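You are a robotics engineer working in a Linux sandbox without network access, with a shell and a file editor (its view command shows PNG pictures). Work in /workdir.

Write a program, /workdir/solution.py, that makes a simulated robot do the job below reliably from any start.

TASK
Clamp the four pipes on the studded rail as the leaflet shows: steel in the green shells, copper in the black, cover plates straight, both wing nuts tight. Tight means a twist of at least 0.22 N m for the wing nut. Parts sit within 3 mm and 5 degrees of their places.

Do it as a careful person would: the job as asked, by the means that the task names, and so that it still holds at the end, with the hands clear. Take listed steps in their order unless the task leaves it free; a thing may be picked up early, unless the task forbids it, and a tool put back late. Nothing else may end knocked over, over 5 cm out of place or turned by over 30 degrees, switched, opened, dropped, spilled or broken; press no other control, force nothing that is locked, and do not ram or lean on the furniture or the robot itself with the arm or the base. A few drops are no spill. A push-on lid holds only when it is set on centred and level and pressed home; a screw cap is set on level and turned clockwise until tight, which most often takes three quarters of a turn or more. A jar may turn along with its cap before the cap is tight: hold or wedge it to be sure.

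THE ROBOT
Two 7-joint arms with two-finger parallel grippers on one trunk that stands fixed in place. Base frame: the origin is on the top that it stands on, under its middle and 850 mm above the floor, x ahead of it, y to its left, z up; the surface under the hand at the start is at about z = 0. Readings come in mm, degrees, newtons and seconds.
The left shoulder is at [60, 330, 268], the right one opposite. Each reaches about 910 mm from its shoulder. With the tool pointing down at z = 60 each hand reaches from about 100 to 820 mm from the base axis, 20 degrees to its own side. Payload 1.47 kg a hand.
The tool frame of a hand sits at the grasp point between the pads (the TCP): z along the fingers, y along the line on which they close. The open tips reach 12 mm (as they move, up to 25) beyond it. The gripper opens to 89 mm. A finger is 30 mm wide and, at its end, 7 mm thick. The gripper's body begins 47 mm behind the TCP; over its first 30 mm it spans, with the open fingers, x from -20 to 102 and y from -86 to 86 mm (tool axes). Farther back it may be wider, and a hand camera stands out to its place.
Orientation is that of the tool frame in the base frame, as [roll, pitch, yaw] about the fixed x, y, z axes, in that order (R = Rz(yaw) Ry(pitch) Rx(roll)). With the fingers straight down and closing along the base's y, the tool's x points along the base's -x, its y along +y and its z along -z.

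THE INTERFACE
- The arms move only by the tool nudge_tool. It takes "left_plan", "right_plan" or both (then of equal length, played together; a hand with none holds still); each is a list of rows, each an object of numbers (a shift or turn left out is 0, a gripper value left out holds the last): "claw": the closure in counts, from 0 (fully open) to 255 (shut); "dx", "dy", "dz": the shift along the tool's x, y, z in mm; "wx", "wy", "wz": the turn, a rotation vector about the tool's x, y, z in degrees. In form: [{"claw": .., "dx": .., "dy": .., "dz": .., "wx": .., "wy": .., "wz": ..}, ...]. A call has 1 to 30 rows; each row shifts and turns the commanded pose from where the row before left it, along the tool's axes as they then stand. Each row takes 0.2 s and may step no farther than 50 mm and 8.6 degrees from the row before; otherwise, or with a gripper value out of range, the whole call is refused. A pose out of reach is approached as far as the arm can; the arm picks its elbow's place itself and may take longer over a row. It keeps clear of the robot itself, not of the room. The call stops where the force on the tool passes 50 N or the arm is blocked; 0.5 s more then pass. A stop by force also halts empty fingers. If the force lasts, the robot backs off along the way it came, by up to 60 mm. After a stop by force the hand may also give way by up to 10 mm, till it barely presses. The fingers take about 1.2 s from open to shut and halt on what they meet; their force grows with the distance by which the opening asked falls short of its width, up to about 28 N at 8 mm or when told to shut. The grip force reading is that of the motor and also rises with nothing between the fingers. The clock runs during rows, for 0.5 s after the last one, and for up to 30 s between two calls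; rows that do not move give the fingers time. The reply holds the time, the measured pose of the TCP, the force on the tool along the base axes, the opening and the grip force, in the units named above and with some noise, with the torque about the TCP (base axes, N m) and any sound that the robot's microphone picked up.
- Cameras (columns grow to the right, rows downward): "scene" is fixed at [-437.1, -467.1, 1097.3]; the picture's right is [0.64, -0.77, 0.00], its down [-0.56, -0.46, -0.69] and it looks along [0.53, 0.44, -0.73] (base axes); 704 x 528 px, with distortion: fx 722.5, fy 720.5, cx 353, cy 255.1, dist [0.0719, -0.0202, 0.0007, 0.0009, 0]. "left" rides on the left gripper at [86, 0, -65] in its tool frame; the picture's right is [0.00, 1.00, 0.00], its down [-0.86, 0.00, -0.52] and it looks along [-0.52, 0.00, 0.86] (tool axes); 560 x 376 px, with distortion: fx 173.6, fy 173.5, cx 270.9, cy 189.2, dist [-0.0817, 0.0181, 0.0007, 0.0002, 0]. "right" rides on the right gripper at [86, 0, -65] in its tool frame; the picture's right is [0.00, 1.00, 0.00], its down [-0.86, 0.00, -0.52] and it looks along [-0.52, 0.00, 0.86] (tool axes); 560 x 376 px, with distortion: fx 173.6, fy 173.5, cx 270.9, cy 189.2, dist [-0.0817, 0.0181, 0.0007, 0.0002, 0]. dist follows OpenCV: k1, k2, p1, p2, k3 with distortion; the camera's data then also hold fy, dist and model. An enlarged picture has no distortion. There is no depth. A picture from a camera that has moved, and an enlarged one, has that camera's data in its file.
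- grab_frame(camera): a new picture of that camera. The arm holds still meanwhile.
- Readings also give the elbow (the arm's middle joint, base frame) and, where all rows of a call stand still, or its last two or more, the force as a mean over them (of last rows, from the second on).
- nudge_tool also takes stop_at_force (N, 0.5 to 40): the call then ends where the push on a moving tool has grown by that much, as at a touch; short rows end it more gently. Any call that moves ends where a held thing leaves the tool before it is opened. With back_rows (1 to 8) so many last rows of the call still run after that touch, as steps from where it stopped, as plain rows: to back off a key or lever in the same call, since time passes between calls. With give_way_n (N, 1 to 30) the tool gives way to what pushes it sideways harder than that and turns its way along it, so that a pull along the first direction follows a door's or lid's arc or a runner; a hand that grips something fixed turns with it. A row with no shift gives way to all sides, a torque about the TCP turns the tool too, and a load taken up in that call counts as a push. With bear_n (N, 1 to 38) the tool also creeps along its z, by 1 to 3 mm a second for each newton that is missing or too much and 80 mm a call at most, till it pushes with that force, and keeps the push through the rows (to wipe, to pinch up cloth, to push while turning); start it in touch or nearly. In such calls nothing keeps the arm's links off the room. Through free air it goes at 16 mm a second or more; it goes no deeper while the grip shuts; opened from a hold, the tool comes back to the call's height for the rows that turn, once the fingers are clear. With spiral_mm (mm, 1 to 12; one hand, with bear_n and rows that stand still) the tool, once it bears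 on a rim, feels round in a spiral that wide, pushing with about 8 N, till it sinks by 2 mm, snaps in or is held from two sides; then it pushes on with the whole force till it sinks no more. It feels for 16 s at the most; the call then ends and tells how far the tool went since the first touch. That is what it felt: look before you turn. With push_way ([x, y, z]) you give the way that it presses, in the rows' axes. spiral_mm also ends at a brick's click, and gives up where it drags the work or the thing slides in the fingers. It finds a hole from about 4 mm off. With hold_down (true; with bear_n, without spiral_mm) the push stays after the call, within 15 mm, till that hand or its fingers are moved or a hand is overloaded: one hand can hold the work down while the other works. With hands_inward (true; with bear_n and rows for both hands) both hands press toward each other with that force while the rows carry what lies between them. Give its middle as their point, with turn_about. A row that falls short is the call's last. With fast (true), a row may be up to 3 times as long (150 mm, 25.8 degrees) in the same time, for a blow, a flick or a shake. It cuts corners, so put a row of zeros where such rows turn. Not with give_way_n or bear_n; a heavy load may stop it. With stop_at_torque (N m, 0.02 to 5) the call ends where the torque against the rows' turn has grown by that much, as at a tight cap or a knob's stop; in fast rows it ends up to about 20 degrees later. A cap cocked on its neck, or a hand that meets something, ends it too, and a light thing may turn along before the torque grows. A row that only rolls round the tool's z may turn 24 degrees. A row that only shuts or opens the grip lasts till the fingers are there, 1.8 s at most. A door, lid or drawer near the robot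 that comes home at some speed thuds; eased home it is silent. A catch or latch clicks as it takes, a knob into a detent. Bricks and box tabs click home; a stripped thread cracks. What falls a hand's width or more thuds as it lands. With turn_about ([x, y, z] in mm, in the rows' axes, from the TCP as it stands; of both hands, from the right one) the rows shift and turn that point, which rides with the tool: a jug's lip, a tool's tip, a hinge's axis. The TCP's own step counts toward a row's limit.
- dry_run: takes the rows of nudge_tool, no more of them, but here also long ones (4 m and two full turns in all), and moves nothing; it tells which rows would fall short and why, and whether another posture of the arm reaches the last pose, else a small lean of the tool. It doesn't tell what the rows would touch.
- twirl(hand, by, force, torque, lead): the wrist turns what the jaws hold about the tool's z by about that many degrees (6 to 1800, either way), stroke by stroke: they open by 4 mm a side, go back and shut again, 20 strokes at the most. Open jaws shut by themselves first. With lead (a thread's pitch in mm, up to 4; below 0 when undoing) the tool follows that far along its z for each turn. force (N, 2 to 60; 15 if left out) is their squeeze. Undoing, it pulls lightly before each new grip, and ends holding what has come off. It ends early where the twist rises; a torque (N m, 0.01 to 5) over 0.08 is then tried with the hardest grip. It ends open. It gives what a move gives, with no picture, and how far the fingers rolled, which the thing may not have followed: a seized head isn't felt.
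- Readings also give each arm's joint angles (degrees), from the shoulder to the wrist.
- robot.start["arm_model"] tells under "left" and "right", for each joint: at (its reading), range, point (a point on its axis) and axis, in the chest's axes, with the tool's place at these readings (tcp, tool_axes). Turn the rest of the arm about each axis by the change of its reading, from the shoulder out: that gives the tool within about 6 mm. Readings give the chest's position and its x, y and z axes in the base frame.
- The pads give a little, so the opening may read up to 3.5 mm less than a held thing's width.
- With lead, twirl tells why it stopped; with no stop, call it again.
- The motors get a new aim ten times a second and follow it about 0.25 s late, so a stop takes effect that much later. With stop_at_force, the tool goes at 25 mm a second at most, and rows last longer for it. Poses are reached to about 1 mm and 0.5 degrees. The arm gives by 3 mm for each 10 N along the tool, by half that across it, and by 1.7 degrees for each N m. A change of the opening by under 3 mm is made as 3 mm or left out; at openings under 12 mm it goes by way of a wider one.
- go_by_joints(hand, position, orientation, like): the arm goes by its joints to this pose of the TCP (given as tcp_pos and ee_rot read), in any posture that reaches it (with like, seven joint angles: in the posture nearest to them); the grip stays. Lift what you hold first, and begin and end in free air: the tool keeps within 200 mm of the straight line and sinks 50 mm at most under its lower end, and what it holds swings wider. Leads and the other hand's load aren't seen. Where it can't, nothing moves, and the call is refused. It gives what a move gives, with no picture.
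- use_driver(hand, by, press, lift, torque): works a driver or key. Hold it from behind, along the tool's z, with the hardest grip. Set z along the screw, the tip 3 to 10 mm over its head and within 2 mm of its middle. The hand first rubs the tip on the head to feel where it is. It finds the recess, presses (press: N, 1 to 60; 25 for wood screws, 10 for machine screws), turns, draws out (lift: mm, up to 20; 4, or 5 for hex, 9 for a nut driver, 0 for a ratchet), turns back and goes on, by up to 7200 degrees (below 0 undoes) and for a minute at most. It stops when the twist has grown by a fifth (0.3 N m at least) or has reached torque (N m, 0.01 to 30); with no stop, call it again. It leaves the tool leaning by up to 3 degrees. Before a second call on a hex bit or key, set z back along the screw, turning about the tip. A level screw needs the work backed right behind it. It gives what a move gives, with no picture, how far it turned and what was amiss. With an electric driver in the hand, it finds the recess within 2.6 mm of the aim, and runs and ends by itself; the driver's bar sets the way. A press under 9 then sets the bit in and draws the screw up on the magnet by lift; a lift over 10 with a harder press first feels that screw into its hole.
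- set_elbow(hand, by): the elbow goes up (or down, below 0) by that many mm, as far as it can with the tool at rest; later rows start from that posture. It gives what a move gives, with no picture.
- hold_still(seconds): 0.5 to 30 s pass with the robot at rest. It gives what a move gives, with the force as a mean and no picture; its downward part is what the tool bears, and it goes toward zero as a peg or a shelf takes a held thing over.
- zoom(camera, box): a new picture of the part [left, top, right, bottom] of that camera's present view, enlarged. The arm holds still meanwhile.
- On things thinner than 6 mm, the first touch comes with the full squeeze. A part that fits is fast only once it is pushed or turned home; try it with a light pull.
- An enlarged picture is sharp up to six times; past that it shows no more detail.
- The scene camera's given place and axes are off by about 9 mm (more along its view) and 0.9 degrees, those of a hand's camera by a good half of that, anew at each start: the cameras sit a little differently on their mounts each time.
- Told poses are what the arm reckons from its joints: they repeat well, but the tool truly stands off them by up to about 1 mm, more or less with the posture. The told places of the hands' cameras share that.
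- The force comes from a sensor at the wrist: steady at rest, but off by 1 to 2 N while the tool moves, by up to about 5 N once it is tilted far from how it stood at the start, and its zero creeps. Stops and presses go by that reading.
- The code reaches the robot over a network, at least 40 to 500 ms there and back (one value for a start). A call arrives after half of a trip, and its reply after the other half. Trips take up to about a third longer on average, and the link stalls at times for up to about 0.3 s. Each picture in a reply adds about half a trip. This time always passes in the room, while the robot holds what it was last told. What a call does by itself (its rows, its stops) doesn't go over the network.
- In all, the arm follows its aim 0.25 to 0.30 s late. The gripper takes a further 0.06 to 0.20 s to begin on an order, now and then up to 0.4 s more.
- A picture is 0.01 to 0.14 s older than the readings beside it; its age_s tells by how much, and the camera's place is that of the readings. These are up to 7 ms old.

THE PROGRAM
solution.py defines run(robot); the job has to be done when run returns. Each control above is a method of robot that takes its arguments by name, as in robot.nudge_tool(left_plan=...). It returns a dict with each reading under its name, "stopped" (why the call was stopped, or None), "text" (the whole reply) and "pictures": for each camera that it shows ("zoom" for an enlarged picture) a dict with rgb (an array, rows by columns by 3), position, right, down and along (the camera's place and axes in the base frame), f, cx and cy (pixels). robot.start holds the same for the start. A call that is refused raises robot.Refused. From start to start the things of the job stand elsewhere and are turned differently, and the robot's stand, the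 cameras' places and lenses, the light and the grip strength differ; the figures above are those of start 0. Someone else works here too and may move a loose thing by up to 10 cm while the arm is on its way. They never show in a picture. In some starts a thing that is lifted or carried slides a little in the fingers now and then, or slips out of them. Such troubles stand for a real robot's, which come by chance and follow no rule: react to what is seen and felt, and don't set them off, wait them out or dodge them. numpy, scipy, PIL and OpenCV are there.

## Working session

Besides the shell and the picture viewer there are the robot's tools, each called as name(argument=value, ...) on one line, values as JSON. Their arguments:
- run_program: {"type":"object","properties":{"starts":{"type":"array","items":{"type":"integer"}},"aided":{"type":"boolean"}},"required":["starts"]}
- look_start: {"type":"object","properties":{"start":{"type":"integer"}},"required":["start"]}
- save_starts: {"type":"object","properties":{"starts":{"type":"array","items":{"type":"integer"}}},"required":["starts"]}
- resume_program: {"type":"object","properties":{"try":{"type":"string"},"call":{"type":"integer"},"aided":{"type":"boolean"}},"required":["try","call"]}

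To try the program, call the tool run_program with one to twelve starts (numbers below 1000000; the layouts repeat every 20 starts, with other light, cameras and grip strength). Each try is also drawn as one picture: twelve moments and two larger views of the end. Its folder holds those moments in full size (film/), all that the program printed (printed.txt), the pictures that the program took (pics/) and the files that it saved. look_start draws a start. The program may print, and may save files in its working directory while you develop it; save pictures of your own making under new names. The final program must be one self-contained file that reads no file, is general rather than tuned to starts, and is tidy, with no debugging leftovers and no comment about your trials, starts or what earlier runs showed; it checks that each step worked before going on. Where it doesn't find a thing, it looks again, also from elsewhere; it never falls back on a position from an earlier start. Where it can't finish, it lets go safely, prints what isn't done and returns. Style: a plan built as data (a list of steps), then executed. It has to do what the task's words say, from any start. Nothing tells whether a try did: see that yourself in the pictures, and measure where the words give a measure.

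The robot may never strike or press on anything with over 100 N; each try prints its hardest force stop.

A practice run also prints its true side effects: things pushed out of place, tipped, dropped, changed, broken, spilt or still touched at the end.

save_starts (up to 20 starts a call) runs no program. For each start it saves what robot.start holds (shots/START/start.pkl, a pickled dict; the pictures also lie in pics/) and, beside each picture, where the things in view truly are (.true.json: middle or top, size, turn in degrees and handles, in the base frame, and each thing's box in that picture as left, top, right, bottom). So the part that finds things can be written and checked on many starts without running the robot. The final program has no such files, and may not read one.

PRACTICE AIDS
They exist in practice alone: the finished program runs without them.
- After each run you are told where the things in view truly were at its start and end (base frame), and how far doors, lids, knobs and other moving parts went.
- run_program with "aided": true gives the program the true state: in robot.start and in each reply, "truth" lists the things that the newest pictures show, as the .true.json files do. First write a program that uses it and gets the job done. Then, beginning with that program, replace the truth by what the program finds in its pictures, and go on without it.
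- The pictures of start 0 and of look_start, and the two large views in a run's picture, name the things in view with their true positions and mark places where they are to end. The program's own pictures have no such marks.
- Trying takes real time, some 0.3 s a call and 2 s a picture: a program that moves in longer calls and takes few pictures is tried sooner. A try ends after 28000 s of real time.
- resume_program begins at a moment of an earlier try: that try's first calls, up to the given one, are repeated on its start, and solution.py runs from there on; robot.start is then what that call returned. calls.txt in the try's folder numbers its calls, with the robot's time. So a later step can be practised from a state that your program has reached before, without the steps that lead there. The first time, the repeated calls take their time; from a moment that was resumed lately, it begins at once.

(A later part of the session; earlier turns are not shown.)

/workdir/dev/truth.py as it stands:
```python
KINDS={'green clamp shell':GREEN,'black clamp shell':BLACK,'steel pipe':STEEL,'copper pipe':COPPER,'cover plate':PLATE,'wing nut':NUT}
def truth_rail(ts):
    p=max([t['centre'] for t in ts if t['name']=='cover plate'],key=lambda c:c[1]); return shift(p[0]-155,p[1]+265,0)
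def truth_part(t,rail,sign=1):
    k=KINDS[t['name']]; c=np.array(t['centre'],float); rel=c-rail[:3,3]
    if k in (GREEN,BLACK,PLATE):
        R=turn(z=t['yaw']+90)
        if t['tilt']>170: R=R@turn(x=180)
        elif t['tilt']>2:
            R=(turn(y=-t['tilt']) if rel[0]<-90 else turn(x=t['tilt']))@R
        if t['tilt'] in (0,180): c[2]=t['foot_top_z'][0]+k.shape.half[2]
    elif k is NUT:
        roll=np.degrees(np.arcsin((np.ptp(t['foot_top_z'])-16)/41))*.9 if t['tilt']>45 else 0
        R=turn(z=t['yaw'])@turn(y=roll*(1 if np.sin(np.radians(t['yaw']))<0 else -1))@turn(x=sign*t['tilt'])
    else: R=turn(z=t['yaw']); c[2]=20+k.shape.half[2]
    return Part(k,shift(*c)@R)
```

```bash
cd /workdir && cat src/e3_find.py src/e4_setup.py; cat dev/hook.py dev/mk.sh dev/off.py dev/q1.py dev/blind.py dev/dry.py dev/fake.py dev/moves.py dev/lay.py
```

```text
# ---------------------------------------------------------------- finding parts

@dataclass
class Fit:
    quality: float
    evidence: float
    pose: np.ndarray


def laid(kind, pose, height):
    """A pose raised or lowered until the part's lowest point is at a height."""
    return shift(z=height - apply(pose, kind.shape.corners)[:, 2].min()) @ pose


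def seated(cell, kind, pose, eye):
    """A pose slid along the line of sight until the part touches what is under it."""
    way = (pose[:3, 3] - eye) / (eye[2] - pose[2, 3])
    steps = np.arange(-30, 40, 0.2)[:, None, None] * way
    points = apply(pose, kind.shape.points[::3]) + steps
    touching = (points[..., 2] <= cell.ground(points) + 0.1).any(1)
    return shift(*steps[np.argmax(touching), 0]) @ pose


def lying_poses(cell, kind, point, margin):
    """The poses in which a part may lie at a point: flat on something, or leaning over the board's edge."""
    bases = [(np.eye(4), float(cell.ground(point)))]
    local = apply(inverse(cell.board @ BOARD[0]), point)[:2]
    for axis, beyond in enumerate(np.abs(local) - BOARD[1][:2]):
        if -margin < beyond < kind.shape.half[0]:
            edge = np.cross(UP, cell.board[:3, axis] * np.sign(local[axis]))
            bases += [(twist([0, 0, 0, *edge * tilt]), 0.0) for tilt in (14, 28)]
    for rest, (tilt, height) in itertools.product(kind.rests, bases):
        for yaw in np.arange(0, 180 if abs(rest[2, 2]) > 0.99 else 360, kind.yaw_step):
            yield laid(kind, shift(*point) @ tilt @ turn(z=yaw) @ rest, height)


def fit_part(views, kind, pose, solids, spread, reaches, axes=np.eye(4)):
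    """The fit near a pose; the spread is along and round the given axes."""
    pose = refine(views, kind.shape, kind.colour, pose, spread, reaches, solids, axes)
    return Fit(*judge(views, kind.shape, kind.colour, pose, solids), pose)


def fit_pipe(view, kind, pose, solids, along, aside):
    """The fit of a pipe that may lie so far along and aside from a pose, by the coloured caps on its ends."""
    tint, eye = view.tone @ np.float32(kind.cap_tint), view.camera[:3, 3]
    ring = np.array([(x, *point) for x in (-109, 109) for point in arc(0, 0, kind.shape.half[1], count=73)])
    points, normals = apply(pose, ring), unit(ring * (0, 1, 1)) @ pose[:3, :3].T
    facing = (unit(eye - points) * normals).sum(1) > 0.25
    seen = facing & view.shows(view.where(points), 6) & ~hidden_by([*solids, *view.fingers()], eye, points)
    if seen.sum() < 10:
        return Fit(0.0, 0.0, pose)
    for fineness in (1, 0.25):
        steps = [np.linspace(-reach, reach, count) * fineness for reach, count in ((along, 25), (aside, 13), (aside / 2, 7))]
        trials = np.array([pose @ twist([x, y, 0, 0, 0, yaw]) for x, y, yaw in itertools.product(*steps)])
        inner, cap, outer = (sample(tint, view.where(apply(trials, ring[seen] * (1 + x / 109, 1, 1)))) for x in (-2.5, 0, 2.5))
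        merits = (cap - 0.6 * inner - 0.4 * outer).sum(1)
        pose = trials[np.argmax(merits)]
    return Fit(merits.max() / max(seen.sum(), 0.5 * facing.sum()), merits.max(), pose)


def polish(cell, views, kind, pose, solids):
    """The best fit of a lying part near a pose; it lies flat unless a tilt fits clearly better."""
    eye, depth = views[0].camera[:3, 3], 0.01 if len(views) < 2 else 2
    if kind.cap_tint:
        return fit_pipe(views[-1], kind, seated(cell, kind, pose, eye), solids, 10, 8)
    free = fit_part(views, kind, seated(cell, kind, pose, eye), solids, [4, 4, depth, 7, 7, 7], [4, 3, 2, 1.5])
    free = fit_part(views, kind, seated(cell, kind, free.pose, eye), solids, [3, 3, depth, 5, 5, 5], [2, 1.2, 0.8])
    ups = [(rest @ twin)[2, :3] for rest in kind.rests for twin in kind.twins]
    up = min(ups, key=lambda up: angle(up, free.pose[2, :3]))
    if angle(up, free.pose[2, :3]) > 7:
        return free
    level = seated(cell, kind, free.pose @ aligning(up, free.pose[2, :3]), eye)
    flat = fit_part(views, kind, level, solids, [3, 3, 0.01, 0.01, 0.01, 4], [2.5, 1.5, 1, 0.8])
    return flat if flat.quality > free.quality - 0.07 else free


def identify(cell, views, kind, point, radius, guess=None, without=None):
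    """The best fit of a part within a radius of a point, in any way that it may lie."""
    solids = in_the_way(views, cell.screens(without), point, radius + kind.shape.half[0])
    expected = [] if guess is None else [polish(cell, views, kind, guess, solids)]
    if expected and kind.cap_tint:
        return expected[0]
    scanners = [Scanner(view, kind.colour, view.scale(point), kind.grain) for view in views]
    trials = [scanners[0].place(kind.shape, pose, radius) for pose in lying_poses(cell, kind, point, radius)]
    trials.sort(key=lambda trial: -trial[0])
    for scanner in scanners[1:]:
        eye = views[0].camera[:3, 3]
        trials = [(merit + scanner.place(kind.shape, seated(cell, kind, pose, eye), 4)[0], pose) for merit, pose in trials[:40]]
        trials.sort(key=lambda trial: -trial[0])
    fits = expected + [polish(cell, views, kind, pose, solids) for _, pose in trials[:kind.trials]]
    return max(fits, key=lambda fit: fit.evidence)


def signs_of(view, kind, size):
    """For each pixel, how much it looks like a piece of a part of this kind and size."""
    span = size * view.scale(view.point(view.size / 2, 20))
    edges = np.sort([blur(layer, 0.35 * span) for layer in view.edges()], 0)
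    if kind is NUT:
        return blur(cv2.dilate(view.likeness(kind.colour), np.ones((9, 9))), 0.2 * span) * edges[:4].mean(0) / 0.25
    return view.likeness(kind.colour) * np.minimum(edges[-1 if kind.cap_tint else -3] / 0.04, 1)


def likely_points(cell, view, kind):
    """Points at which a view may show a part that is not yet known, the likeliest first."""
    step, size = 3, min(kind.shape.half[0], 40)
    xs, ys = np.meshgrid(np.arange(-300, 320, step), np.arange(-620, 560, step), indexing='ij')
    grid = apply(cell.board, np.c_[xs.ravel(), ys.ravel(), np.full(xs.size, 20)])
    pixels = view.where(grid).reshape(*xs.shape, 2)
    signs = sample(signs_of(view, kind, size), pixels) * view.shows(pixels)
    while True:
        lit = np.flatnonzero(signs > 0.02)
        hiding = [(pose, half + 5) for pose, half in cell.screens() + view.robot]
        signs.flat[lit[hidden_by(hiding, view.camera[:3, 3], grid[lit])]] = 0
        heap = blur(signs, 0.45 * size / step)
        if heap.max() < 0.12:
            return
        point = grid[np.argmax(heap)]
        signs[np.linalg.norm(grid - point, axis=1).reshape(xs.shape) < size] = 0
        yield point


def examine(cell, hand, kind, point, radius, guess=None):
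    """Looks closely round a point, and adds the part that shows there, if there is a new one."""
    fit = identify(cell, [snap(hand, point, kind.shape.half[0] + radius)], kind, point, radius, guess)
    if fit.quality > kind.least and distance_to_boxes(fit.pose[None, :3, 3], cell.screens())[0] > 6:
        cell.parts.append(Part(kind, fit.pose))
        return True
    return False


def discover(cell, view, kind):
    """Adds the parts that a view shows, at their places on the board or elsewhere."""
    for home in apply(cell.board, np.reshape(kind.homes, (-1, 3))):
        if view.shows(view.where(home), 30) and distance_to_boxes(home[None], cell.screens())[0] > 3:
            examine(cell, view.hand, kind, home, 8, shift(*home - cell.board[:3, 3]) @ cell.board)
    failures = 0
    for point in likely_points(cell, view, kind):
        if failures > 2 or cell.count(kind) >= kind.count:
            break
        failures += not examine(cell, view.hand, kind, point, 0.5 * kind.shape.half[0] + 6)


def survey(cell, kinds, near=None):
    """Looks over the bench, from one side and then from another, until all parts of these kinds are known."""
    spots, views = list(apply(cell.board, SPOTS)), []
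    if near is not None:
        spots = [near, near] + sorted(spots, key=lambda spot: np.linalg.norm(spot - near))
    for spot in spots * 2:
        missing, key = [kind for kind in kinds if cell.count(kind) < kind.count], tuple(np.round(spot / 20))
        if not missing:
            break
        if hand := go_to_see(cell, spot, 310, (14, 4, 26), unlike=cell.eyes.get(key)):
            views.append(snap(hand, spot, 190))
            cell.eyes[key] = views[-1].camera[:3, 3]
            for kind in missing:
                discover(cell, views[-1], kind)
    return views

# ---------------------------------------------------------------- finding the board and the rail

def calibrate(cell):
    """Finds how each hand's camera sits on its mount, from how the fingers show in it."""
    for hand in cell.hands:
        views = []
        for gap in (WIDE_OPEN, 30):
            hand.open(gap)
            corners = itertools.product((16, -16), (hand.gap / 2 + 10, -hand.gap / 2 - 10), (finger_reach(hand.gap), -12))
            views.append(snap(hand, apply(hand.pose, list(corners)), 14))
        sights = [(view, finger_shape(view.gap), 'black', [], lambda six: inverse(hand.camera @ twist(six))) for view in views]
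        for spread, reaches in (([6, 6, 8, 0.01, 0.01, 0.01], [12, 9, 6, 4, 2.5, 1.5, 1]), ([3, 3, 3, 0.6, 0.6, 0.6], [1.5, 1, 0.7, 0.7])):
            hand.camera = hand.camera @ twist(adjust(sights, spread, reaches))
        hand.open(WIDE_OPEN)


def match_board(view):
    """The board's pose at which its outline best parts grey from wood, and how many mm of it do."""
    step, low, high = 4, np.array([-300, -1000]), np.array([900, 1100])
    xs, ys = np.meshgrid(*map(np.arange, low, high, (step, step)), indexing='ij')
    pixels = view.where(np.dstack([xs, ys, np.full(xs.shape, BOARD_TOP / 2)]))
    wood = (sample(view.likeness('wood'), pixels) - 0.5) * view.shows(pixels)
    across, along = np.meshgrid(*[np.arange(-150, 151) * step] * 2, indexing='ij')
    matches = []
    for yaw in np.arange(-24, 25, 1.5):
        local = apply(inverse(turn(z=yaw) @ BOARD[0]), np.dstack([across, along, 0 * along]))
        beyond = (np.abs(local[..., :2]) - BOARD[1][:2]).max(-1)
        merits = cv2.filter2D(wood, -1, np.sign(beyond) * (np.abs(beyond) < 16), borderType=cv2.BORDER_CONSTANT)
        best = np.argmax(merits)
        matches.append((merits.flat[best] * step * step / 16, shift(xs.flat[best], ys.flat[best]) @ turn(z=yaw)))
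    return max(matches, key=lambda match: match[0])


def refine_board(cell, views, spread, reaches):
    cell.board = refine(views, BOARD_SHAPE, 'steel', cell.board, [spread, spread, 0.01, 0.01, 0.01, spread / 4], reaches, cell.screens())


def find_board(cell):
    hand = cell.hands[0]
    for y in (0, -150, 150):
        hand.travel([shift(310, y, 400) @ turn(z=180) @ DOWN])
        view = snap(hand, (250, y, 0), 700)
        length, board = match_board(view)
        if length > 600:
            cell.board = cell.rail = board
            refine_board(cell, [view], 5, [10, 6, 4, 3])
            cell.rail = cell.board
            return
    raise Trouble('the board was not found')


def fit_rail(cell, views, rail, spread, reaches):
    """The fit of the rail and the shells on it, near a pose."""
    placed = [part for part in cell.parts if part.placed]
    pieces = [(RAIL, None, shift(z=SEAT), None)] + [(part.kind.shape, part.kind.colour, inverse(cell.rail) @ part.pose, part)
                                                    for part in placed if part.kind in (GREEN, BLACK)]
    others = {piece[3]: [solid for part in cell.parts if part is not piece[3] and part.pose[2, 3] > SEAT for solid in part.solids()]
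              for piece in pieces}
    sights = [(view, shape, colour, moved(rail @ inverse(cell.rail), others[part]) + view.fingers(),
               lambda six, seen=inverse(view.camera) @ rail, place=place: seen @ twist(six) @ place)
              for view in views for shape, colour, place, part in pieces]
    six = adjust(sights, spread, reaches)
    outlines = [(Outline(view, shape, place(six), solids), colour) for view, shape, colour, solids, place in sights]
    evidence = sum(outline.evidence(colour) for outline, colour in outlines)
    return Fit(evidence / (sum(outline.weights.sum() for outline, _ in outlines) + 50), evidence, rail @ twist(six))


def find_rail(cell):
    """Measures the rail from two opposite sides, so that the camera's errors cancel."""
    hand = cell.hands[0]
    for radius, yaws, height in ((25, 6, 255), (120, 40, 330)):
        views = []
        for yaw, x in ((180, 30), (0, -10)):
            hand.travel([cell.rail @ shift(x, 0, height) @ turn(z=yaw) @ DOWN])
            views.append(snap(hand, apply(cell.rail, [(x, y, SEAT) for x in (-50, 50) for y in (-100, 100)]), radius))
        top = cell.rail @ shift(z=SEAT)
        scanner = Scanner(views[0], None, views[0].scale(top[:3, 3]), 1.2)
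        _, top = max((scanner.place(RAIL, top @ turn(z=yaw), radius) for yaw in np.arange(-yaws, yaws + 1, 1.5)), key=lambda trial: trial[0])
        fit = max((fit_rail(cell, views, guess, [3, 3, 2, 0.01, 0.01, 1.5], [4, 3, 2, 1.5, 1, 1, 0.7])
                   for guess in (top @ shift(z=-SEAT), cell.rail)), key=lambda fit: fit.evidence)
        if fit.quality > 0.1:
            move_rail(cell, shift(z=-fit.pose[2, 3]) @ fit.pose)
            return
    raise Trouble('the rail was not found')


def move_rail(cell, rail):
    for part in cell.parts:
        if part.pose[2, 3] > SEAT:
            part.pose = rail @ inverse(cell.rail) @ part.pose
    cell.rail = rail


def get_ready(cell):
    """Finds the board, the rail and the parts."""
    calibrate(cell)
    find_board(cell)
    find_rail(cell)
    views = survey(cell, [PLATE, GREEN, BLACK, NUT]) + survey(cell, [COPPER, STEEL], apply(cell.board, STEEL.homes[1]))
    refine_board(cell, views, 3, [4, 3, 2, 1.5, 1])
    if apart(cell.board, cell.rail)[0] < 8:
        cell.board = shift(*cell.rail[:3, 3] - cell.board[:3, 3]) @ cell.board

# ======== development hooks
import pickle, time, inspect
np.set_printoptions(precision=2,suppress=True,linewidth=170)
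LOG={'n':0,'label':'','truth':None,'calls':0}
_view_init=View.__init__
def _saving_init(self,picture,hand):
    _view_init(self,picture,hand)
    fr=inspect.stack(0)[2]; L=fr.frame.f_locals; cell=hand.cell
    if fr.function.startswith('<') or fr.function=='look_at': fr=inspect.stack(0)[3]; L=fr.frame.f_locals
    kind=L.get('kind') or getattr(L.get('part'),'kind',None)
    LOG['n']+=1; self.name='v%03d_%s%s'%(LOG['n'],fr.function.replace('_',''),'-'+hand.side[0]+('-'+kind.name.split()[0] if kind and fr.function!='survey' else ''))
    extra={k:L[k] for k in('point','radius','spot') if k in L}
    if 'part' in L and L['part'] in cell.parts: extra['part']=cell.parts.index(L['part'])
    pickle.dump(dict(png=cv2.imencode('.png',self.rgb)[1].tobytes(),f=self.focal,cx=self.centre[0],cy=self.centre[1],tool=self.tool,gap=self.gap,side=hand.side,camera=hand.camera,truth=LOG['truth'],extra=extra,rail=cell.rail,board=cell.board,robot=cell.robot_solids(),call=LOG['calls'],joints=[h.joints for h in cell.hands],parts=[(p.kind.name,p.pose,p.placed) for p in cell.parts],load=(hand.load.kind.name,hand.load_pose) if hand.load else None),open(self.name+'.pkl','wb'))
View.__init__=_saving_init
_call=Cell.call
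def _logging_call(self,control,**a):
    LOG['calls']+=1
    try: r=_call(self,control,**a)
    except Refusal as e: note('REFUSED',e,a,[h.joints for h in self.hands]); raise
    if r.get('truth') is not None: LOG['truth']=r['truth']
    return r
Cell.call=_logging_call
def note(*a): print(*a,file=open('log.txt','a'))
def things_of(t): return t['things'] if isinstance(t,dict) else t
_print=print
def print(*a,**k):
    if 'file' in k: return _print(*a,**k)
    note('##',round(LOG.get('t',0)),'call',LOG['calls'],*a)
    if not str(a[0]).startswith('Done'): _print(round(LOG.get('t',0)),*a)
def truth_near(kind,p):
    ts=[t for t in things_of(LOG['truth'] or []) if t['name'].split()[0]==kind.name.split()[0]]
    if not ts: return 'no truth'
    t=min(ts,key=lambda t:np.linalg.norm(np.array(t['centre'])-p)); return 'err %s (yaw %s tilt %s)'%((p-np.array(t['centre'])).round(1),t['yaw'],t['tilt'])
def yaw_of(P): return round(float(np.degrees(np.arctan2(P[1,0],P[0,0]))),1)
def wrap(name,after=None,before=None):
    f=globals()[name]
    def g(*a,**k):
        if before: before(*a,**k)
        r=f(*a,**k)
        if after: after(r,*a,**k)
        return r
    globals()[name]=g
def state(cell):
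    ix=lambda p: cell.parts.index(p) if p else None
    return dict(board=cell.board,rail=cell.rail,parts=[(p.kind.name,p.pose,p.placed) for p in cell.parts],hands=[(h.camera,h.aim,ix(h.load),h.load_pose,h.load_origin,h.load_seen) for h in cell.hands],reading={k:v for k,v in cell.reading.items() if k not in('pictures','truth')},start={k:(v if k!='pictures' else {c:{**p,'rgb':p['rgb'].shape} for c,p in v.items()}) for k,v in cell.robot.start.items() if k!='truth'},calls=LOG['calls'])
def save_state(cell,name): pickle.dump(state(cell),open('s%03d_%s.pkl'%(LOG['calls'],name),'wb'))
def f1(x): return np.round(x,1)
wrap('identify',lambda f,cell,views,kind,point,*a,**k: note('  identify',[v.name for v in views],(point-cell.board[:3,3]).round(),'->',f1(f.pose[:3,3]-cell.board[:3,3]),'yaw',yaw_of(f.pose),'up',f.pose[2,:3],'q %.2f'%f.quality,truth_near(kind,f.pose[:3,3])))
wrap('fit_on_rail',lambda f,cell,view,part,pose: note('  on rail',view.name,f1(untwist(inverse(pose)@f.pose)),'q %.2f'%f.quality,truth_near(part.kind,f.pose[:3,3])))
wrap('fit_rail',lambda f,cell,views,*a: note('  rail',[v.name for v in views],f1(f.pose[:3,3]),yaw_of(f.pose),'q %.2f'%f.quality))
wrap('take',None,lambda cell,part,c: note(' take',LOG['calls'],part.kind.name,f1(part.pose[:3,3]-cell.board[:3,3]),c.hand.side,'FINAL' if c.final else 'stage','w %.1f o %.0f'%(c.grip.width,c.opening),'at',f1(c.grip.pose[:3,3]+c.grip.pose[:3,2]*finger_reach(c.grip.width)),'lean %.0f -> %.0f'%(angle((part.pose@c.grip.pose)[:3,2],-UP),angle((c.goal@c.grip.pose)[:3,2],-UP)),'goal',f1(c.goal[:3,3]-cell.board[:3,3]),'tip %.0f'%angle(c.goal[:3,2],UP)))
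wrap('grasp',lambda r,hand,part,grip: note('  gap',hand.gap,'force',hand.read('force'),f1(untwist(hand.load_pose@grip.pose))))
wrap('seen_in_hand',lambda r,hand: note('  in hand',LOG['n'],f1(untwist(r@inverse(hand.load_pose))[3:]),f1(r[:3,3]-hand.load_pose[:3,3]),'gap',hand.gap,truth_near(hand.load.kind,(hand.pose@hand.load_pose)[:3,3])))
wrap('release',None,lambda hand: note('  release at',f1(untwist(inverse(hand.cell.rail)@hand.load.pose)[:3]),hand.read('force')))
wrap('choose_part',None,lambda cell,step: save_state(cell,'choose'))
_move=Hand.move
def _noting_move(self,control,**a):
    p,t=self.pose,self.cell.reading['time_s']
    try: return _move(self,control,**a)
    finally:
        r=self.cell.reading; LOG['t']=r['time_s']
        _print(LOG['calls'],round(r['time_s']),self.side[0],control[:5],*[k[:6] for k in a if k in('bear_n','spiral_mm','stop_at_force','stop_at_torque')],self.joints.round(),f1(self.pose[:3,3]),self.gap,self.read('force'),(r['stopped'] or '')[:150],file=open('moves.txt','a'))
        if r['stopped'] or 'bear_n' in a: note('    move',LOG['calls'],{k:v for k,v in a.items() if k in('bear_n','spiral_mm','stop_at_force','stop_at_torque')},f1(self.pose[:3,3]-p[:3,3]),'F',self.read('force'),'T',self.read('wrist_torque'),'%.1fs'%(r['time_s']-t),(r['stopped'] or '')[:70])
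Hand.move=_noting_move
def restore_state(robot,S,fresh=True):
    """A cell in a saved state; the readings are the robot's if fresh."""
    now=robot.start; st=dict(S['start']); st['pictures']={c:{**p,'rgb':np.zeros(p['rgb'],np.uint8)} for c,p in st['pictures'].items()}
    robot.start=st; cell=Cell(robot); cell.reading=now if fresh and 'left_tcp_pos' in now else S['reading']
    kinds={k.name:k for k in(GREEN,BLACK,STEEL,COPPER,PLATE,NUT)}
    cell.board,cell.rail=S['board'],S['rail']; cell.parts=[Part(kinds[n],P,pl) for n,P,pl in S['parts']]
    for h,(h.camera,h.aim,i,h.load_pose,h.load_origin,h.load_seen) in zip(cell.hands,S['hands']): h.load=None if i is None else cell.parts[i]
    LOG['calls']=S['calls']; return cell
#!/bin/bash
cd /workdir; cat src/*.py "$@" > solution.py
exec(open('/workdir/dev/load.py').read()); exec(open('/workdir/dev/fake.py').read()); LOG={}
_h=open('/workdir/dev/hook.py').read(); exec(_h[_h.index('def restore_state'):])
def tell(cell,h,label,pic=True):
    t=''
    if pic:
        snap(h,apply(cell.rail,(0,STUD_Y,196)),40)
        t=[(x['centre'],x['yaw']) for x in things_of(LOG['truth']) if x['name'].split()[0] in('wing','cover') and abs(x['centre'][1]-163)<20]
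    P=inverse(cell.rail)@h.pose@LP
    note(label,LOG['calls'],f1(P[:3,3]),yaw_of(P),'gap',h.gap,'F',h.read('force'),'T',h.read('wrist_torque')[2],h.joints[[0,2,6]].round(),(cell.reading['stopped'] or '')[:30],t)
def run(robot):
    global LP
    cell=restore_state(robot,STATE); h=cell.hands[0]; LP=h.load_pose
    goal=h.pose@LP; goal[2,3]=196.3
    h.glide(shift(z=10.15+4)@goal@inverse(LP))
    h.press(4,[{}]*10,give_way_n=1.5); tell(cell,h,'pressed')
    start=h.pose; ends=[]
    h.press(5,[{'wz':15.}]*12,give_way_n=1.5); tell(cell,h,'turned')
    z=h.pose[2,3]; h.load=None
    for i in range(16):
        h.open(50); h.nudge([{'wz':-22.5}]*8)
        if len(ends)==2: start[:2,3]=np.mean(ends,0)[:2]
        start[2,3]=z+1-0.625*i
        h.glide(start); h.shut(); tell(cell,h,'shut',False)
        if i==0:
            h.nudge([{}]*4,give_way_n=1); tell(cell,h,'centred',False); ends=[h.pose[:3,3]]
            h.nudge([{'wz':15.}]*12,give_way_n=1); ends.append(h.pose[:3,3]); tell(cell,h,'turned'); continue
        s=h.nudge([{'wz':12.,'dz':0.04}]*15,stop_at_torque=0.08); tell(cell,h,'turned',i%3==0 or bool(s))
        if s: break
    for i in range(25):
        h.nudge([{'wz':2.}]*2); tell(cell,h,'step',i%4==3)
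        if abs(h.read('wrist_torque')[2])>0.42 or h.joints[6]>165: break
    h.open(50); tell(cell,h,'end'); h.retreat(shift(z=50)@h.aim); tell(cell,h,'end')
# perception replaced by the model, for checking the logic and the ways offline
class _V:
    def __init__(s,hand): s.hand=hand; s.name='-'
def snap(hand,points,margin): return _V(hand)
def get_ready(cell):
    ts=things_of(cell.robot.start['truth']); cell.board=cell.rail=truth_rail(ts); cell.parts=[truth_part(t,cell.rail) for t in ts]
def identify(cell,views,kind,point,radius,guess=None,without=None):
    if kind is NUT and 1<angle(guess[:3,2],UP)<35: guess=laid(kind,guess@aligning(UP,guess[2,:3]),12)
    return Fit(1,1,guess)
def fit_on_rail(cell,view,part,pose): return Fit(1,1,pose)
def fit_rail(cell,views,rail,*a): return Fit(1,1,rail)
def seen_in_hand(hand): return hand.load_pose
def feed_over_stud(hand,goal): hand.glide(goal@inverse(hand.load_pose))
_g=grasp
def grasp(hand,part,grip): LOG['width']=grip.width; _g(hand,part,grip)
def _nut(cell,carry,place):
    h=carry.hand; p=h.load; h.glide(carry.goal@inverse(h.load_pose)); release(h); p.pose=carry.goal; p.placed=True
for _s in PLAN[-2:]: _s.mount=_nut
_co=carry_out
def carry_out(cell,step):
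    try: _co(cell,step,4)
    except Trouble as e:
        p=min((p for p in cell.parts if p.kind is step.kind and not p.placed),key=lambda p:overturn(p.pose,step.goals(cell))); print('FAILED',step.words,p.pose[:3,3]-cell.rail[:3,3]); p.pose=step.goals(cell)[0]; p.placed=True
# run a dev script on the kinematic stand-in: dry.py layout files...
import sys,os
exec(open('/workdir/dev/load.py').read()); exec(open('/workdir/dev/fake.py').read())
os.makedirs('/tmp/dry',exist_ok=True); os.chdir('/tmp/dry')
LOG={'n':0,'label':'','truth':lay.things(int(sys.argv[1])),'calls':0}
for f in sys.argv[2:]: exec(compile(open('/workdir/dev/'+f).read(),f,'exec'))
run(Fake(int(sys.argv[1])))
import lay
class Fake:
    class Refused(Exception): pass
    def __init__(s,k):
        s.start=pickle.load(open(f'/workdir/shots/{k}/start.pkl','rb')); s.start['truth']=lay.things(k); s.r={k:v for k,v in s.start.items() if k not in('pictures','truth')}
        s.ch={h:Chain(s.start['arm_model'][h],shift(*s.start['chest position']),h=='left') for h in('left','right')}; s.n=0; s.verbose=False
    def set(s,h,q):
        T=s.ch[h].tool(q); s.r=dict(s.r); s.r[h+'_joint angles']=list(q); s.r[h+'_tcp_pos']=list(T[:3,3]); s.r[h+'_ee_rot']=list(Rotation.from_matrix(T[:3,:3]).as_euler('xyz',degrees=True)); s.r['stopped']=None; s.r['text']=''
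        return s.r
    def go_by_joints(s,hand,position,orientation,like):
        s.r['time_s']+=1+np.abs(np.array(like)-s.r[hand+'_joint angles']).max()/45
        if s.verbose: print('   go',hand,np.round(position),np.round(like))
        return s.set(hand,like)
    def nudge_tool(s,left_plan=None,right_plan=None,**o):
        h='left' if left_plan else 'right'; q=np.array(s.r[h+'_joint angles']); T=s.ch[h].tool(q)
        for r in left_plan or right_plan:
            T=T@twist([r.get(k,0) for k in('dx','dy','dz','wx','wy','wz')]); q=s.ch[h].solve(T,[q])[0][0]
            if 'claw' in r: s.r[h+'_finger_gap']=float(np.interp(r['claw'],CLAWS[::-1],GAPS[::-1])) if r['claw']<255 else LOG.get('width',0)
        return s.set(h,q)
    def zoom(s,camera,box): return dict(pictures=dict(zoom=dict(rgb=np.zeros((375,560,3),np.uint8),f=500,cx=280,cy=187)))

def restore(v,k):
    """A cell on the stand-in in the state of a saved view."""
    robot=Fake(k); cell=Cell(robot); cell.board,cell.rail,cell.parts=v.cell.board,v.cell.rail,v.cell.parts
    for i,h in enumerate(cell.hands):
        if 'joints' in v.d: q=v.d['joints'][i]
        else:
            B=np.array([p[:3,3] for p,_ in v.d['robot'][20*i:20*i+20]])
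            if h.side==v.hand.side:
                Q,ok=h.chain.solve(v.tool,USUAL_POSTURE+50*np.random.default_rng(1).normal(0,1,(1500,7))); Q=Q[ok&(h.chain.slack(Q)>0)]
                e=np.abs(h.chain.balls(Q)[0][:,:20]-B).max((1,2)); q=Q[e.argmin()]
            else: q=PARKED
        cell.reading=robot.set(h.side,q); h.aim=h.pose
    return robot,cell
def why(h,q):
    c,r=h.balls(np.array([q]),h.body()); link=np.r_[h.chain.ball_link,np.full(len(h.body()),7)]; m,far,near=link>1,link>4,link<3
    oc,orr=h.other.balls(h.other.joints[None],h.other.body())
    return 'bench %.0f other %.0f mast %.0f self %.0f slack %.0f'%((distance_to_boxes(c[:,m],h.cell.solids())-r[m]).min(),distance_between_balls(c,r,oc[0],orr)[0],distance_between_balls(c[:,m],r[m],MAST_BALLS[:,:3],MAST_BALLS[:,3])[0],distance_between_balls(c[:,far],r[far],c[:,near],r[near])[0],h.chain.slack(q))
def offline(f,k=0):
    S=pickle.load(open(f,'rb')); robot=Fake(k); cell=restore_state(robot,S,False); robot.r=dict(S['reading']); return cell
exec(open('/workdir/dev/off.py').read())
import re
def moves(run):
    out=[]
    for l in open(run+'/moves.txt'):
        m=re.match(r'(\d+) (\d+) (\w) ([^\[]*)\[([^\]]*)\] \[([^\]]*)\] (\S+) \[([^\]]*)\] ?(.*)',l)
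        out.append(dict(call=int(m[1]),side=m[3],ctl=m[4],q=np.array(m[5].split(),float),p=np.array(m[6].split(),float),gap=float(m[7]),stop=m[9]))
    return out
def dists(h,q,gap):
    body=gripper_balls(gap); c,r=h.balls(np.array([q]),body); link=np.r_[h.chain.ball_link,np.full(len(body),7)]; m,far,near=link>1,link>4,link<3
    oc,orr=h.other.balls(PARKED[None],gripper_balls(40))
    def d(a,ar,b,br):
        D=np.linalg.norm(a[0][:,None]-b,axis=2)-ar[:,None]-br; i,j=np.unravel_index(D.argmin(),D.shape); return D.min(),i,j
    return d(c,r,oc[0],orr),d(c[:,m],r[m],MAST_BALLS[:,:3],MAST_BALLS[:,3]),d(c[:,far],r[far],c[0,near],r[near])
if __name__=='__main__':
  for run in sys.argv[1:]:
    cell=offline(sorted(glob.glob(run+'/s*choose.pkl'))[0]); last={}
    for m in moves(run):
        h=cell.hands[m['side']=='l']; o,ma,s=dists(h,m['q'],m['gap']); swing=abs(m['q'][2]-last.get(m['side'],m['q'])[2]) if 'nudge' in m['ctl'] else 0; last[m['side']]=m['q']
        if min(o[0],ma[0],s[0])<36 or swing>8 or 'block' in m['stop']: print(run[-2:],m['call'],m['side'],m['ctl'][:10],m['q'].astype(int).tolist(),m['p'].round().astype(int).tolist(),'other %.0f/%d/%d mast %.0f/%d/%d self %.0f/%d/%d swing %d'%(*o,*ma,*s,swing),'BLOCKED'*('block' in m['stop']))
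import json,glob,numpy as np
def things(k):
    out=[]
    for f in sorted(glob.glob(f'/workdir/shots/{k}/pics/*.true.json')):
        for t in json.load(open(f))['things']:
            if not any(t['name']==u['name'] and t['centre']==u['centre'] for u in out): out.append(t)
    return out
def rail(ts):
    p=max([t['centre'] for t in ts if t['name']=='cover plate'],key=lambda c:c[1]); return np.array([p[0]-155,p[1]+265,0])
if __name__=='__main__':
  for k in range(20):
    ts=things(k); r=rail(ts)
    print(k,len(ts),r[:2],' '.join('%s(%d,%d,%d|%d,%d|%d..%d)'%(t['name'][0],*(np.array(t['centre'])-r),t['yaw'],t['tilt'],*t['foot_top_z']) for t in ts if t['name'][0] in 'gbw' and t['tilt']!=180))
```

View /workdir/start0/pics/000_scene.png

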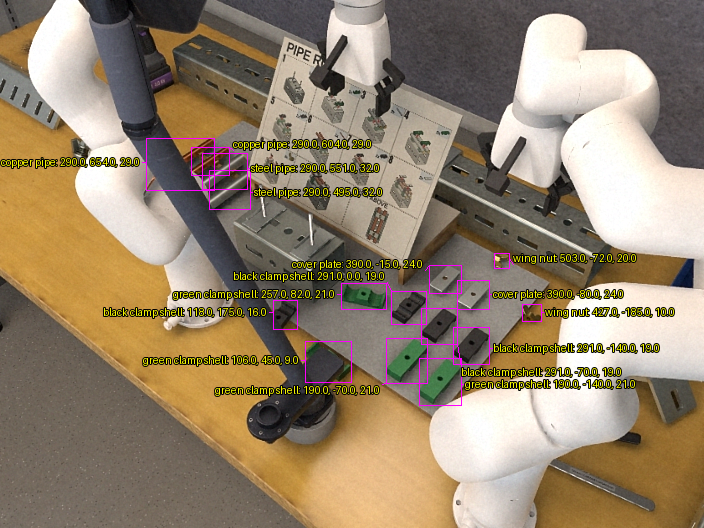

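```bash
cd /workdir && python3 dev/lay.py; cat dev/load.py; ls runs | tail -12; cat runs/024*/log.txt | head -80
```

```text
0 16 [235. 250.] g(22,-168,21|23,0|12..30) g(-129,-205,9|-2,0|0..18) b(-117,-75,16|-87,15|0..32) b(56,-250,19|-90,0|12..27) w(268,-322,20|8,90|12..28) w(192,-435,10|98,87|-6..26)
1 16 [235. 150.] g(-118,20,18|-42,14|0..36) g(-45,-250,21|-90,0|12..30) b(56,-180,19|-90,0|12..27) b(77,-245,19|-17,0|12..27) w(250,-286,20|23,90|12..28) w(133,-436,9|-138,80|-8..26)
2 16 [235. 250.] g(-126,-28,17|-91,11|0..34) g(9,-160,21|-63,0|12..30) b(-121,-186,15|-92,14|0..31) b(-92,-130,19|-93,0|12..27) w(230,-435,10|100,86|-6..26) w(253,-301,20|3,90|6..34)
3 16 [235. 150.] g(-114,26,19|-118,14|0..38) g(-114,-253,19|110,14|0..38) b(56,-180,19|-90,0|12..27) b(251,-268,19|-13,0|12..27) w(169,-438,9|146,83|-7..25) w(261,-415,20|60,90|12..28)
4 16 [235. 150.] g(-129,-143,9|-1,0|0..18) g(-31,-208,21|-153,0|12..30) b(57,-158,19|-168,0|12..27) b(56,-250,19|-90,0|12..27) w(259,-421,20|-20,90|12..28) w(153,-380,20|17,90|12..28)
5 16 [285. 100.] g(-110,71,20|-112,15|0..40) g(-45,-250,21|-90,0|12..30) b(-85,-83,19|-13,0|12..27) b(27,-163,19|-159,0|12..27) w(186,-389,20|-175,90|12..28) w(245,-239,20|-33,90|12..28)
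6 16 [285. 200.] g(-115,37,19|108,13|0..38) g(-27,-198,21|173,0|12..30) b(56,-180,19|-90,0|12..27) b(138,-433,17|-55,19|0..34) w(256,-416,20|-61,90|6..34) w(267,-356,20|152,90|6..34)
7 16 [285.  50.] g(-116,-154,18|-47,14|0..37) g(-45,-250,21|-90,0|12..30) b(261,-295,19|19,0|12..27) b(-114,-10,17|-77,16|0..34) w(33,-264,20|49,90|12..28) w(219,-226,20|178,90|12..28)
8 16 [235. 250.] g(-122,-407,9|-179,0|0..18) g(-45,-250,21|-90,0|12..30) b(25,-175,19|77,0|12..27) b(-89,-164,19|-103,0|12..27) w(240,-396,20|-61,90|12..28) w(50,-256,20|-115,90|12..28)
9 16 [285. 100.] g(-118,-98,15|0,29|0..30) g(-84,-225,21|-70,0|12..30) b(34,-163,19|-36,0|12..27) b(237,-239,19|58,0|12..27) w(33,-245,20|18,90|6..34) w(280,-332,20|88,90|6..34)
10 16 [285. 150.] g(-57,-216,21|-14,0|12..30) g(-102,-110,21|30,0|12..30) b(-128,32,7|-177,0|0..15) b(121,-406,19|180,0|12..27) w(-23,-439,8|47,90|-6..22) w(260,-354,20|143,90|12..28)
11 16 [235. 150.] g(-89,-173,21|143,0|12..30) g(-100,-73,21|8,0|12..30) b(56,-180,19|-90,0|12..27) b(148,-420,19|16,0|12..27) w(245,-284,20|-141,90|12..28) w(-120,-301,8|-56,90|0..16)
12 16 [285.  50.] g(-45,-180,21|-90,0|12..30) g(-128,-280,9|177,0|0..18) b(-49,-246,19|-87,0|12..27) b(220,-437,16|-176,15|0..32) w(262,-286,20|-99,90|12..28) w(269,-368,20|116,90|12..28)
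13 16 [285. 100.] g(-7,-132,21|85,0|12..30) g(-45,-250,21|-90,0|12..30) b(56,-180,19|-90,0|12..27) b(265,-254,19|11,0|12..27) w(256,-394,20|-117,90|12..28) w(186,-445,7|44,119|-5..19)
14 16 [235. 250.] g(-33,-214,21|-31,0|12..30) g(-121,-164,9|180,0|0..18) b(56,-180,19|-90,0|12..27) b(-113,-31,17|148,19|0..34) w(247,-313,20|-14,90|6..34) w(48,-254,20|144,90|6..34)
15 16 [285. 100.] g(245,-290,21|-155,0|12..30) g(-45,-250,21|-90,0|12..30) b(-111,-95,18|-111,17|0..36) b(21,-149,19|110,0|12..27) w(198,-436,10|-92,89|-6..25) w(241,-377,20|148,90|12..28)
16 16 [235. 150.] g(35,-163,21|-40,0|12..30) g(-45,-250,21|-90,0|12..30) b(80,-35,19|-1,0|12..27) b(242,-376,19|-37,0|12..27) w(63,-432,9|-166,79|-8..27) w(282,-241,20|-117,90|12..28)
17 16 [285. 150.] g(-58,-143,21|76,0|12..30) g(-122,-73,18|-88,12|0..35) b(264,-415,19|103,0|12..27) b(59,-198,19|-102,0|12..27) w(89,-434,9|-174,82|-7..26) w(50,-155,20|179,90|12..28)
18 16 [285. 100.] g(53,-160,21|-139,0|12..30) g(-45,-250,21|-90,0|12..30) b(-96,38,19|-26,0|12..27) b(240,-434,17|171,16|0..34) w(248,-248,20|18,90|12..28) w(125,-421,20|-127,90|12..28)
19 16 [235. 150.] g(-103,-142,21|-102,0|12..30) g(-88,-238,21|59,0|12..30) b(-86,46,19|-14,0|12..27) b(256,-236,19|108,0|12..27) w(38,-251,20|52,90|12..28) w(275,-307,20|82,90|12..28)
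import sys,glob,pickle,time,json,os
os.environ['OMP_NUM_THREADS']=os.environ['OPENBLAS_NUM_THREADS']='1'
sys.path.insert(0,'/workdir/dev')
for f in sorted(glob.glob('/workdir/src/*.py')): exec(compile(open(f).read(),f,'exec'))
np.set_printoptions(precision=2,suppress=True,linewidth=170); cv2.setNumThreads(1)
exec(open('/workdir/dev/truth.py').read())
import lay
BYNAME={k.name:k for k in KINDS.values()}
class FakeCell(Cell):
    def __init__(s,d):
        s.rail,s.board,s.hands,s.d=d['rail'],d.get('board',d['rail']),[],d
        s.parts=[Part(BYNAME[n],P,pl) for n,P,pl in d['parts']]
    def robot_solids(s): return s.d.get('robot',[])
class FakeHand: pass
def loadview(f):
    d=pickle.load(open(f,'rb')); h=FakeHand(); h.side,h.camera,h.pose,h.gap,h.cell=d['side'],d['camera'],d['tool'],d['gap'],FakeCell(d)
    h.load,h.load_pose=(Part(BYNAME[d['load'][0]],np.eye(4)),d['load'][1]) if d.get('load') else (None,None)
    v=View(dict(rgb=cv2.imdecode(np.frombuffer(d['png'],np.uint8),1),f=d['f'],cx=d['cx'],cy=d['cy']),h); v.d=d; v.cell=h.cell; v.x=d['extra']; v.name=f.split('/')[-1][:-4]; v.file=f
    return v
def views(run,pat): return [loadview(f) for f in sorted(glob.glob(run+'/v*'+pat+'*.pkl'))]
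def truths(run):
    k=int(run.rstrip('/').split('start')[-1])%20; ts=lay.things(k); rail=truth_rail(ts); return rail,[truth_part(t,rail) for t in ts]
def montage(ims,cols,scale=1,f='/workdir/v/a.png',names=None):
    ims=[cv2.resize(np.ascontiguousarray(i),None,fx=scale,fy=scale,interpolation=cv2.INTER_AREA) for i in ims]
    h=max(i.shape[0] for i in ims); w=max(i.shape[1] for i in ims); rows=(len(ims)+cols-1)//cols
    m=np.zeros((h*rows,w*cols,3),np.uint8)
    for k,i in enumerate(ims):
        if i.ndim==2: i=np.dstack([i]*3)
        i=np.ascontiguousarray(i.astype(np.uint8))
        if names: cv2.putText(i,names[k],(3,11),0,.4,(255,0,0),1)
        m[k//cols*h:k//cols*h+i.shape[0],k%cols*w:k%cols*w+i.shape[1]]=i
    cv2.imwrite(f,m[...,::-1])
def overlay(v,items,k=1,colour=(255,0,255),im=None):
    im=cv2.resize(v.rgb,None,fx=k,fy=k,interpolation=cv2.INTER_CUBIC) if im is None else im
    for it in items:
        o=it if isinstance(it,Outline) else Outline(v,it[0],inverse(v.camera)@it[1],v.fingers())
        for p,r in zip(o.pixels,o.rim):
            p=(p+.5)*k-.5
            if 0<=p[0]<im.shape[1]-1 and 0<=p[1]<im.shape[0]-1: cv2.circle(im,(int(round(p[0])),int(round(p[1]))),1,colour if r else (0,255,255),-1)
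    return im
018_start48
018_start52
018_start54
019_start45
020_start45
021_start45
022_start45
022_start48
022_start52
022_start54
023_start45
024_start45
    move 325 {'bear_n': 4} [-1.  -1.5 -6.8] F [-1.  -0.6  1.8] T [-0.03 -0.05  0.01] 2.7s 
pressed 326 [ -0.3  61.6 203.8] 0.0 gap 3.9 F [-1.  -0.6  1.8] T 0.01 [  45.   22. -110.]  [([285.0, 163.0, 183.0], 90.0), ([285.0, 162.0, 204.0], 0.0)]
    move 327 {'bear_n': 5} [ 1.4  0.1 -0.6] F [-0.1 -2.1  6.2] T [-0.05 -0.19  0.04] 3.7s 
turned 328 [ -0.   61.8 203.2] -179.8 gap 3.9 F [-0.1 -2.1  6.2] T 0.04 [59.  7. 66.]  [([285.0, 163.0, 183.0], 90.0), ([285.0, 162.0, 203.0], -180.0)]
shut 332 [ -0.5  61.8 204.4] 0.0 gap 3.9 F [-0.1  2.6 -0.5] T -0.02 [  41.   28. -110.]  
centred 333 [ -0.5  61.8 204.4] 0.0 gap 3.9 F [-0.8  0.  -0.1] T -0.01 [  41.   28. -110.]  
turned 335 [  0.1  62.  203.7] 179.9 gap 3.9 F [ 1.1 -1.6 -0.3] T 0.02 [56. 11. 68.]  [([285.0, 163.0, 183.0], 90.0), ([285.0, 162.0, 203.0], 0.0)]
shut 339 [  0.2  61.8 203.3] -0.1 gap 3.9 F [ 0.   2.2 -0.5] T -0.02 [  38.   31. -108.]  
turned 340 [ -0.4  61.9 202.7] 179.6 gap 3.9 F [ 1.   2.2 -0.3] T 0.04 [53. 14. 68.]  
shut 344 [  0.2  61.6 203.6] -0.1 gap 3.9 F [-0.4  0.8 -0.2] T -0.01 [  39.   30. -108.]  
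turned 345 [ -0.7  61.7 202.9] 179.8 gap 3.9 F [-0.1  0.1 -0.2] T 0.04 [54. 13. 68.]  
shut 349 [  0.   61.7 202.4] -0.4 gap 3.9 F [-0.8 -2.8 -0.2] T -0.01 [  39.   30. -109.]  
turned 351 [ -0.2  61.7 201.6] 179.8 gap 3.9 F [ 1.  -2.7 -0.1] T 0.05 [54. 12. 68.]  [([285.0, 163.0, 183.0], 90.0), ([285.0, 162.0, 201.0], 180.0)]
shut 355 [  0.6  61.7 201. ] -0.4 gap 3.9 F [-0.3 -0.2 -0.3] T -0.01 [  39.   29. -109.]  
turned 356 [ -0.8  61.6 200.5] 179.6 gap 3.9 F [-0.2  0.4 -0.5] T 0.0 [54. 12. 68.]  
shut 360 [  1.   61.7 200.5] -0.1 gap 3.9 F [ 1.1  2.3 -0.6] T 0.01 [  40.   29. -109.]  
turned 361 [ -1.5  61.9 200. ] 179.8 gap 3.9 F [-2.   1.8 -0.3] T 0.03 [55. 12. 68.]  
shut 365 [  0.1  61.6 200.4] -0.2 gap 3.9 F [-0.9 -3.  -0.2] T 0.0 [  40.   29. -108.]  
turned 367 [ -0.3  61.7 199.8] 179.8 gap 3.9 F [ 1.4 -2.3 -0.4] T 0.05 [55. 12. 68.]  [([285.0, 163.0, 184.0], 90.0), ([285.0, 162.0, 199.0], 0.0)]
shut 371 [  0.7  62.  199.7] -0.1 gap 3.9 F [-0.8 -0.1 -0.5] T 0.0 [  39.   29. -109.]  
turned 372 [ -1.3  61.9 199.2] -179.9 gap 3.9 F [ 0.1  0.7 -1.9] T 0.01 [54. 12. 68.]  
shut 376 [ -0.2  61.6 199.5] -0.2 gap 3.9 F [-0.2  0.8 -0.4] T -0.02 [  39.   30. -108.]  
turned 377 [ -0.1  61.7 198.8] 179.7 gap 3.9 F [ 1.8  1.6 -0.6] T 0.04 [54. 12. 68.]  
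shut 381 [  0.1  61.8 198. ] -0.2 gap 3.9 F [-1.  -3.1  0.1] T 0.01 [  39.   30. -108.]  
turned 383 [ -0.3  61.8 197.4] 179.9 gap 3.9 F [ 1.3 -3.1 -0.3] T 0.05 [54. 12. 68.]  [([285.0, 163.0, 184.0], 90.0), ([285.0, 162.0, 197.0], 180.0)]
shut 387 [  0.2  61.7 198.2] -0.1 gap 3.9 F [-0.5 -0.8 -0.3] T -0.01 [  39.   30. -108.]  
    move 388 {'stop_at_torque': 0.08} [ 0.1 -0.3 -0.5] F [-1.1 -0.3 -0.3] T [ 0.02 -0.09 -0.05] 5.6s stopped in row 15 (right hand): the torque grew by the amount asked; t
turned 389 [ -0.8  61.5 197.7] -166.0 gap 3.9 F [-1.1 -0.3 -0.3] T -0.05 [53. 14. 54.] stopped in row 15 (right hand) [([285.0, 163.0, 183.0], 90.0), ([285.0, 162.0, 196.0], 14.0)]
step 390 [ -0.8  61.5 197.7] -169.7 gap 3.9 F [-0.5 -0.1 -0.4] T 0.07 [54. 13. 58.]  
step 391 [ -0.8  61.5 197.7] -173.9 gap 3.9 F [-0.6 -0.4 -0.2] T 0.06 [54. 13. 62.]  
step 392 [ -0.8  61.6 197.7] -177.7 gap 3.9 F [-0.3 -0.6 -0.2] T 0.1 [54. 12. 65.]  
step 394 [ -0.8  61.6 197.7] 178.3 gap 3.9 F [-0.4 -0.3 -0.1] T 0.08 [54. 12. 69.]  [([285.0, 163.0, 183.0], 90.0), ([285.0, 162.0, 196.0], -2.0)]
step 395 [ -0.8  61.7 197.7] 174.2 gap 3.9 F [-0.4 -0.3 -0.2] T 0.09 [55. 12. 73.]  
step 396 [ -0.8  61.7 197.7] 170.5 gap 3.9 F [-0.6 -0.2 -0.3] T 0.12 [55. 11. 77.]  
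step 397 [ -0.9  61.8 197.6] 166.4 gap 3.9 F [-0.4 -0.5 -0.3] T 0.11 [55. 11. 81.]  
step 399 [ -0.8  61.8 197.6] 162.5 gap 3.9 F [-0.4 -1.  -0.1] T 0.14 [56. 11. 85.]  [([285.0, 163.0, 183.0], 90.0), ([285.0, 162.0, 196.0], -17.0)]
step 400 [ -0.8  61.9 197.6] 158.4 gap 3.9 F [-0.2 -1.1 -0.2] T 0.22 [56. 10. 89.]  
step 401 [ -0.9  61.9 197.6] 154.6 gap 3.9 F [-0.2 -0.2 -0.5] T 0.19 [56. 10. 93.]  
step 402 [ -0.7  61.9 197.6] 150.5 gap 3.9 F [-0.9 -0.4  0. ] T 0.29 [57. 10. 97.]  
step 404 [ -0.7  62.  197.6] 146.5 gap 4.4 F [-0.4 -0.4 -0.1] T 0.33 [ 57.   9. 101.]  [([285.0, 163.0, 183.0], 90.0), ([285.0, 162.0, 196.0], -33.0)]
step 405 [ -0.7  62.  197.6] 142.7 gap 4.4 F [-0.4 -0.7 -0.6] T 0.4 [ 57.   9. 104.]  
step 406 [ -0.6  62.  197.6] 138.7 gap 4.4 F [-0.5 -0.6 -0.8] T 0.4 [ 58.   9. 108.]  
step 407 [ -0.7  62.1 197.6] 134.9 gap 4.4 F [ 0.4 -0.8 -0.1] T 0.4 [ 58.   8. 112.]  
step 409 [ -0.7  62.1 197.7] 131.1 gap 4.4 F [-0.6  0.4 -0.4] T 0.58 [ 58.   8. 116.]  [([285.0, 163.0, 183.0], 90.0), ([285.0, 162.0, 196.0], -48.0)]
end 411 [ -0.3  61.9 197.6] 129.9 gap 49.7 F [-0.7 -0.3 -0.1] T 0.01 [ 58.   8. 117.]  [([285.0, 163.0, 183.0], 90.0), ([285.0, 162.0, 196.0], -48.0)]
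end 413 [ -0.   62.6 247.9] 129.9 gap 49.7 F [-0.5 -0.2 -0.5] T 0.01 [ 58.   8. 117.]  [([285.0, 163.0, 183.0], 90.0), ([285.0, 162.0, 196.0], -48.0)]
```

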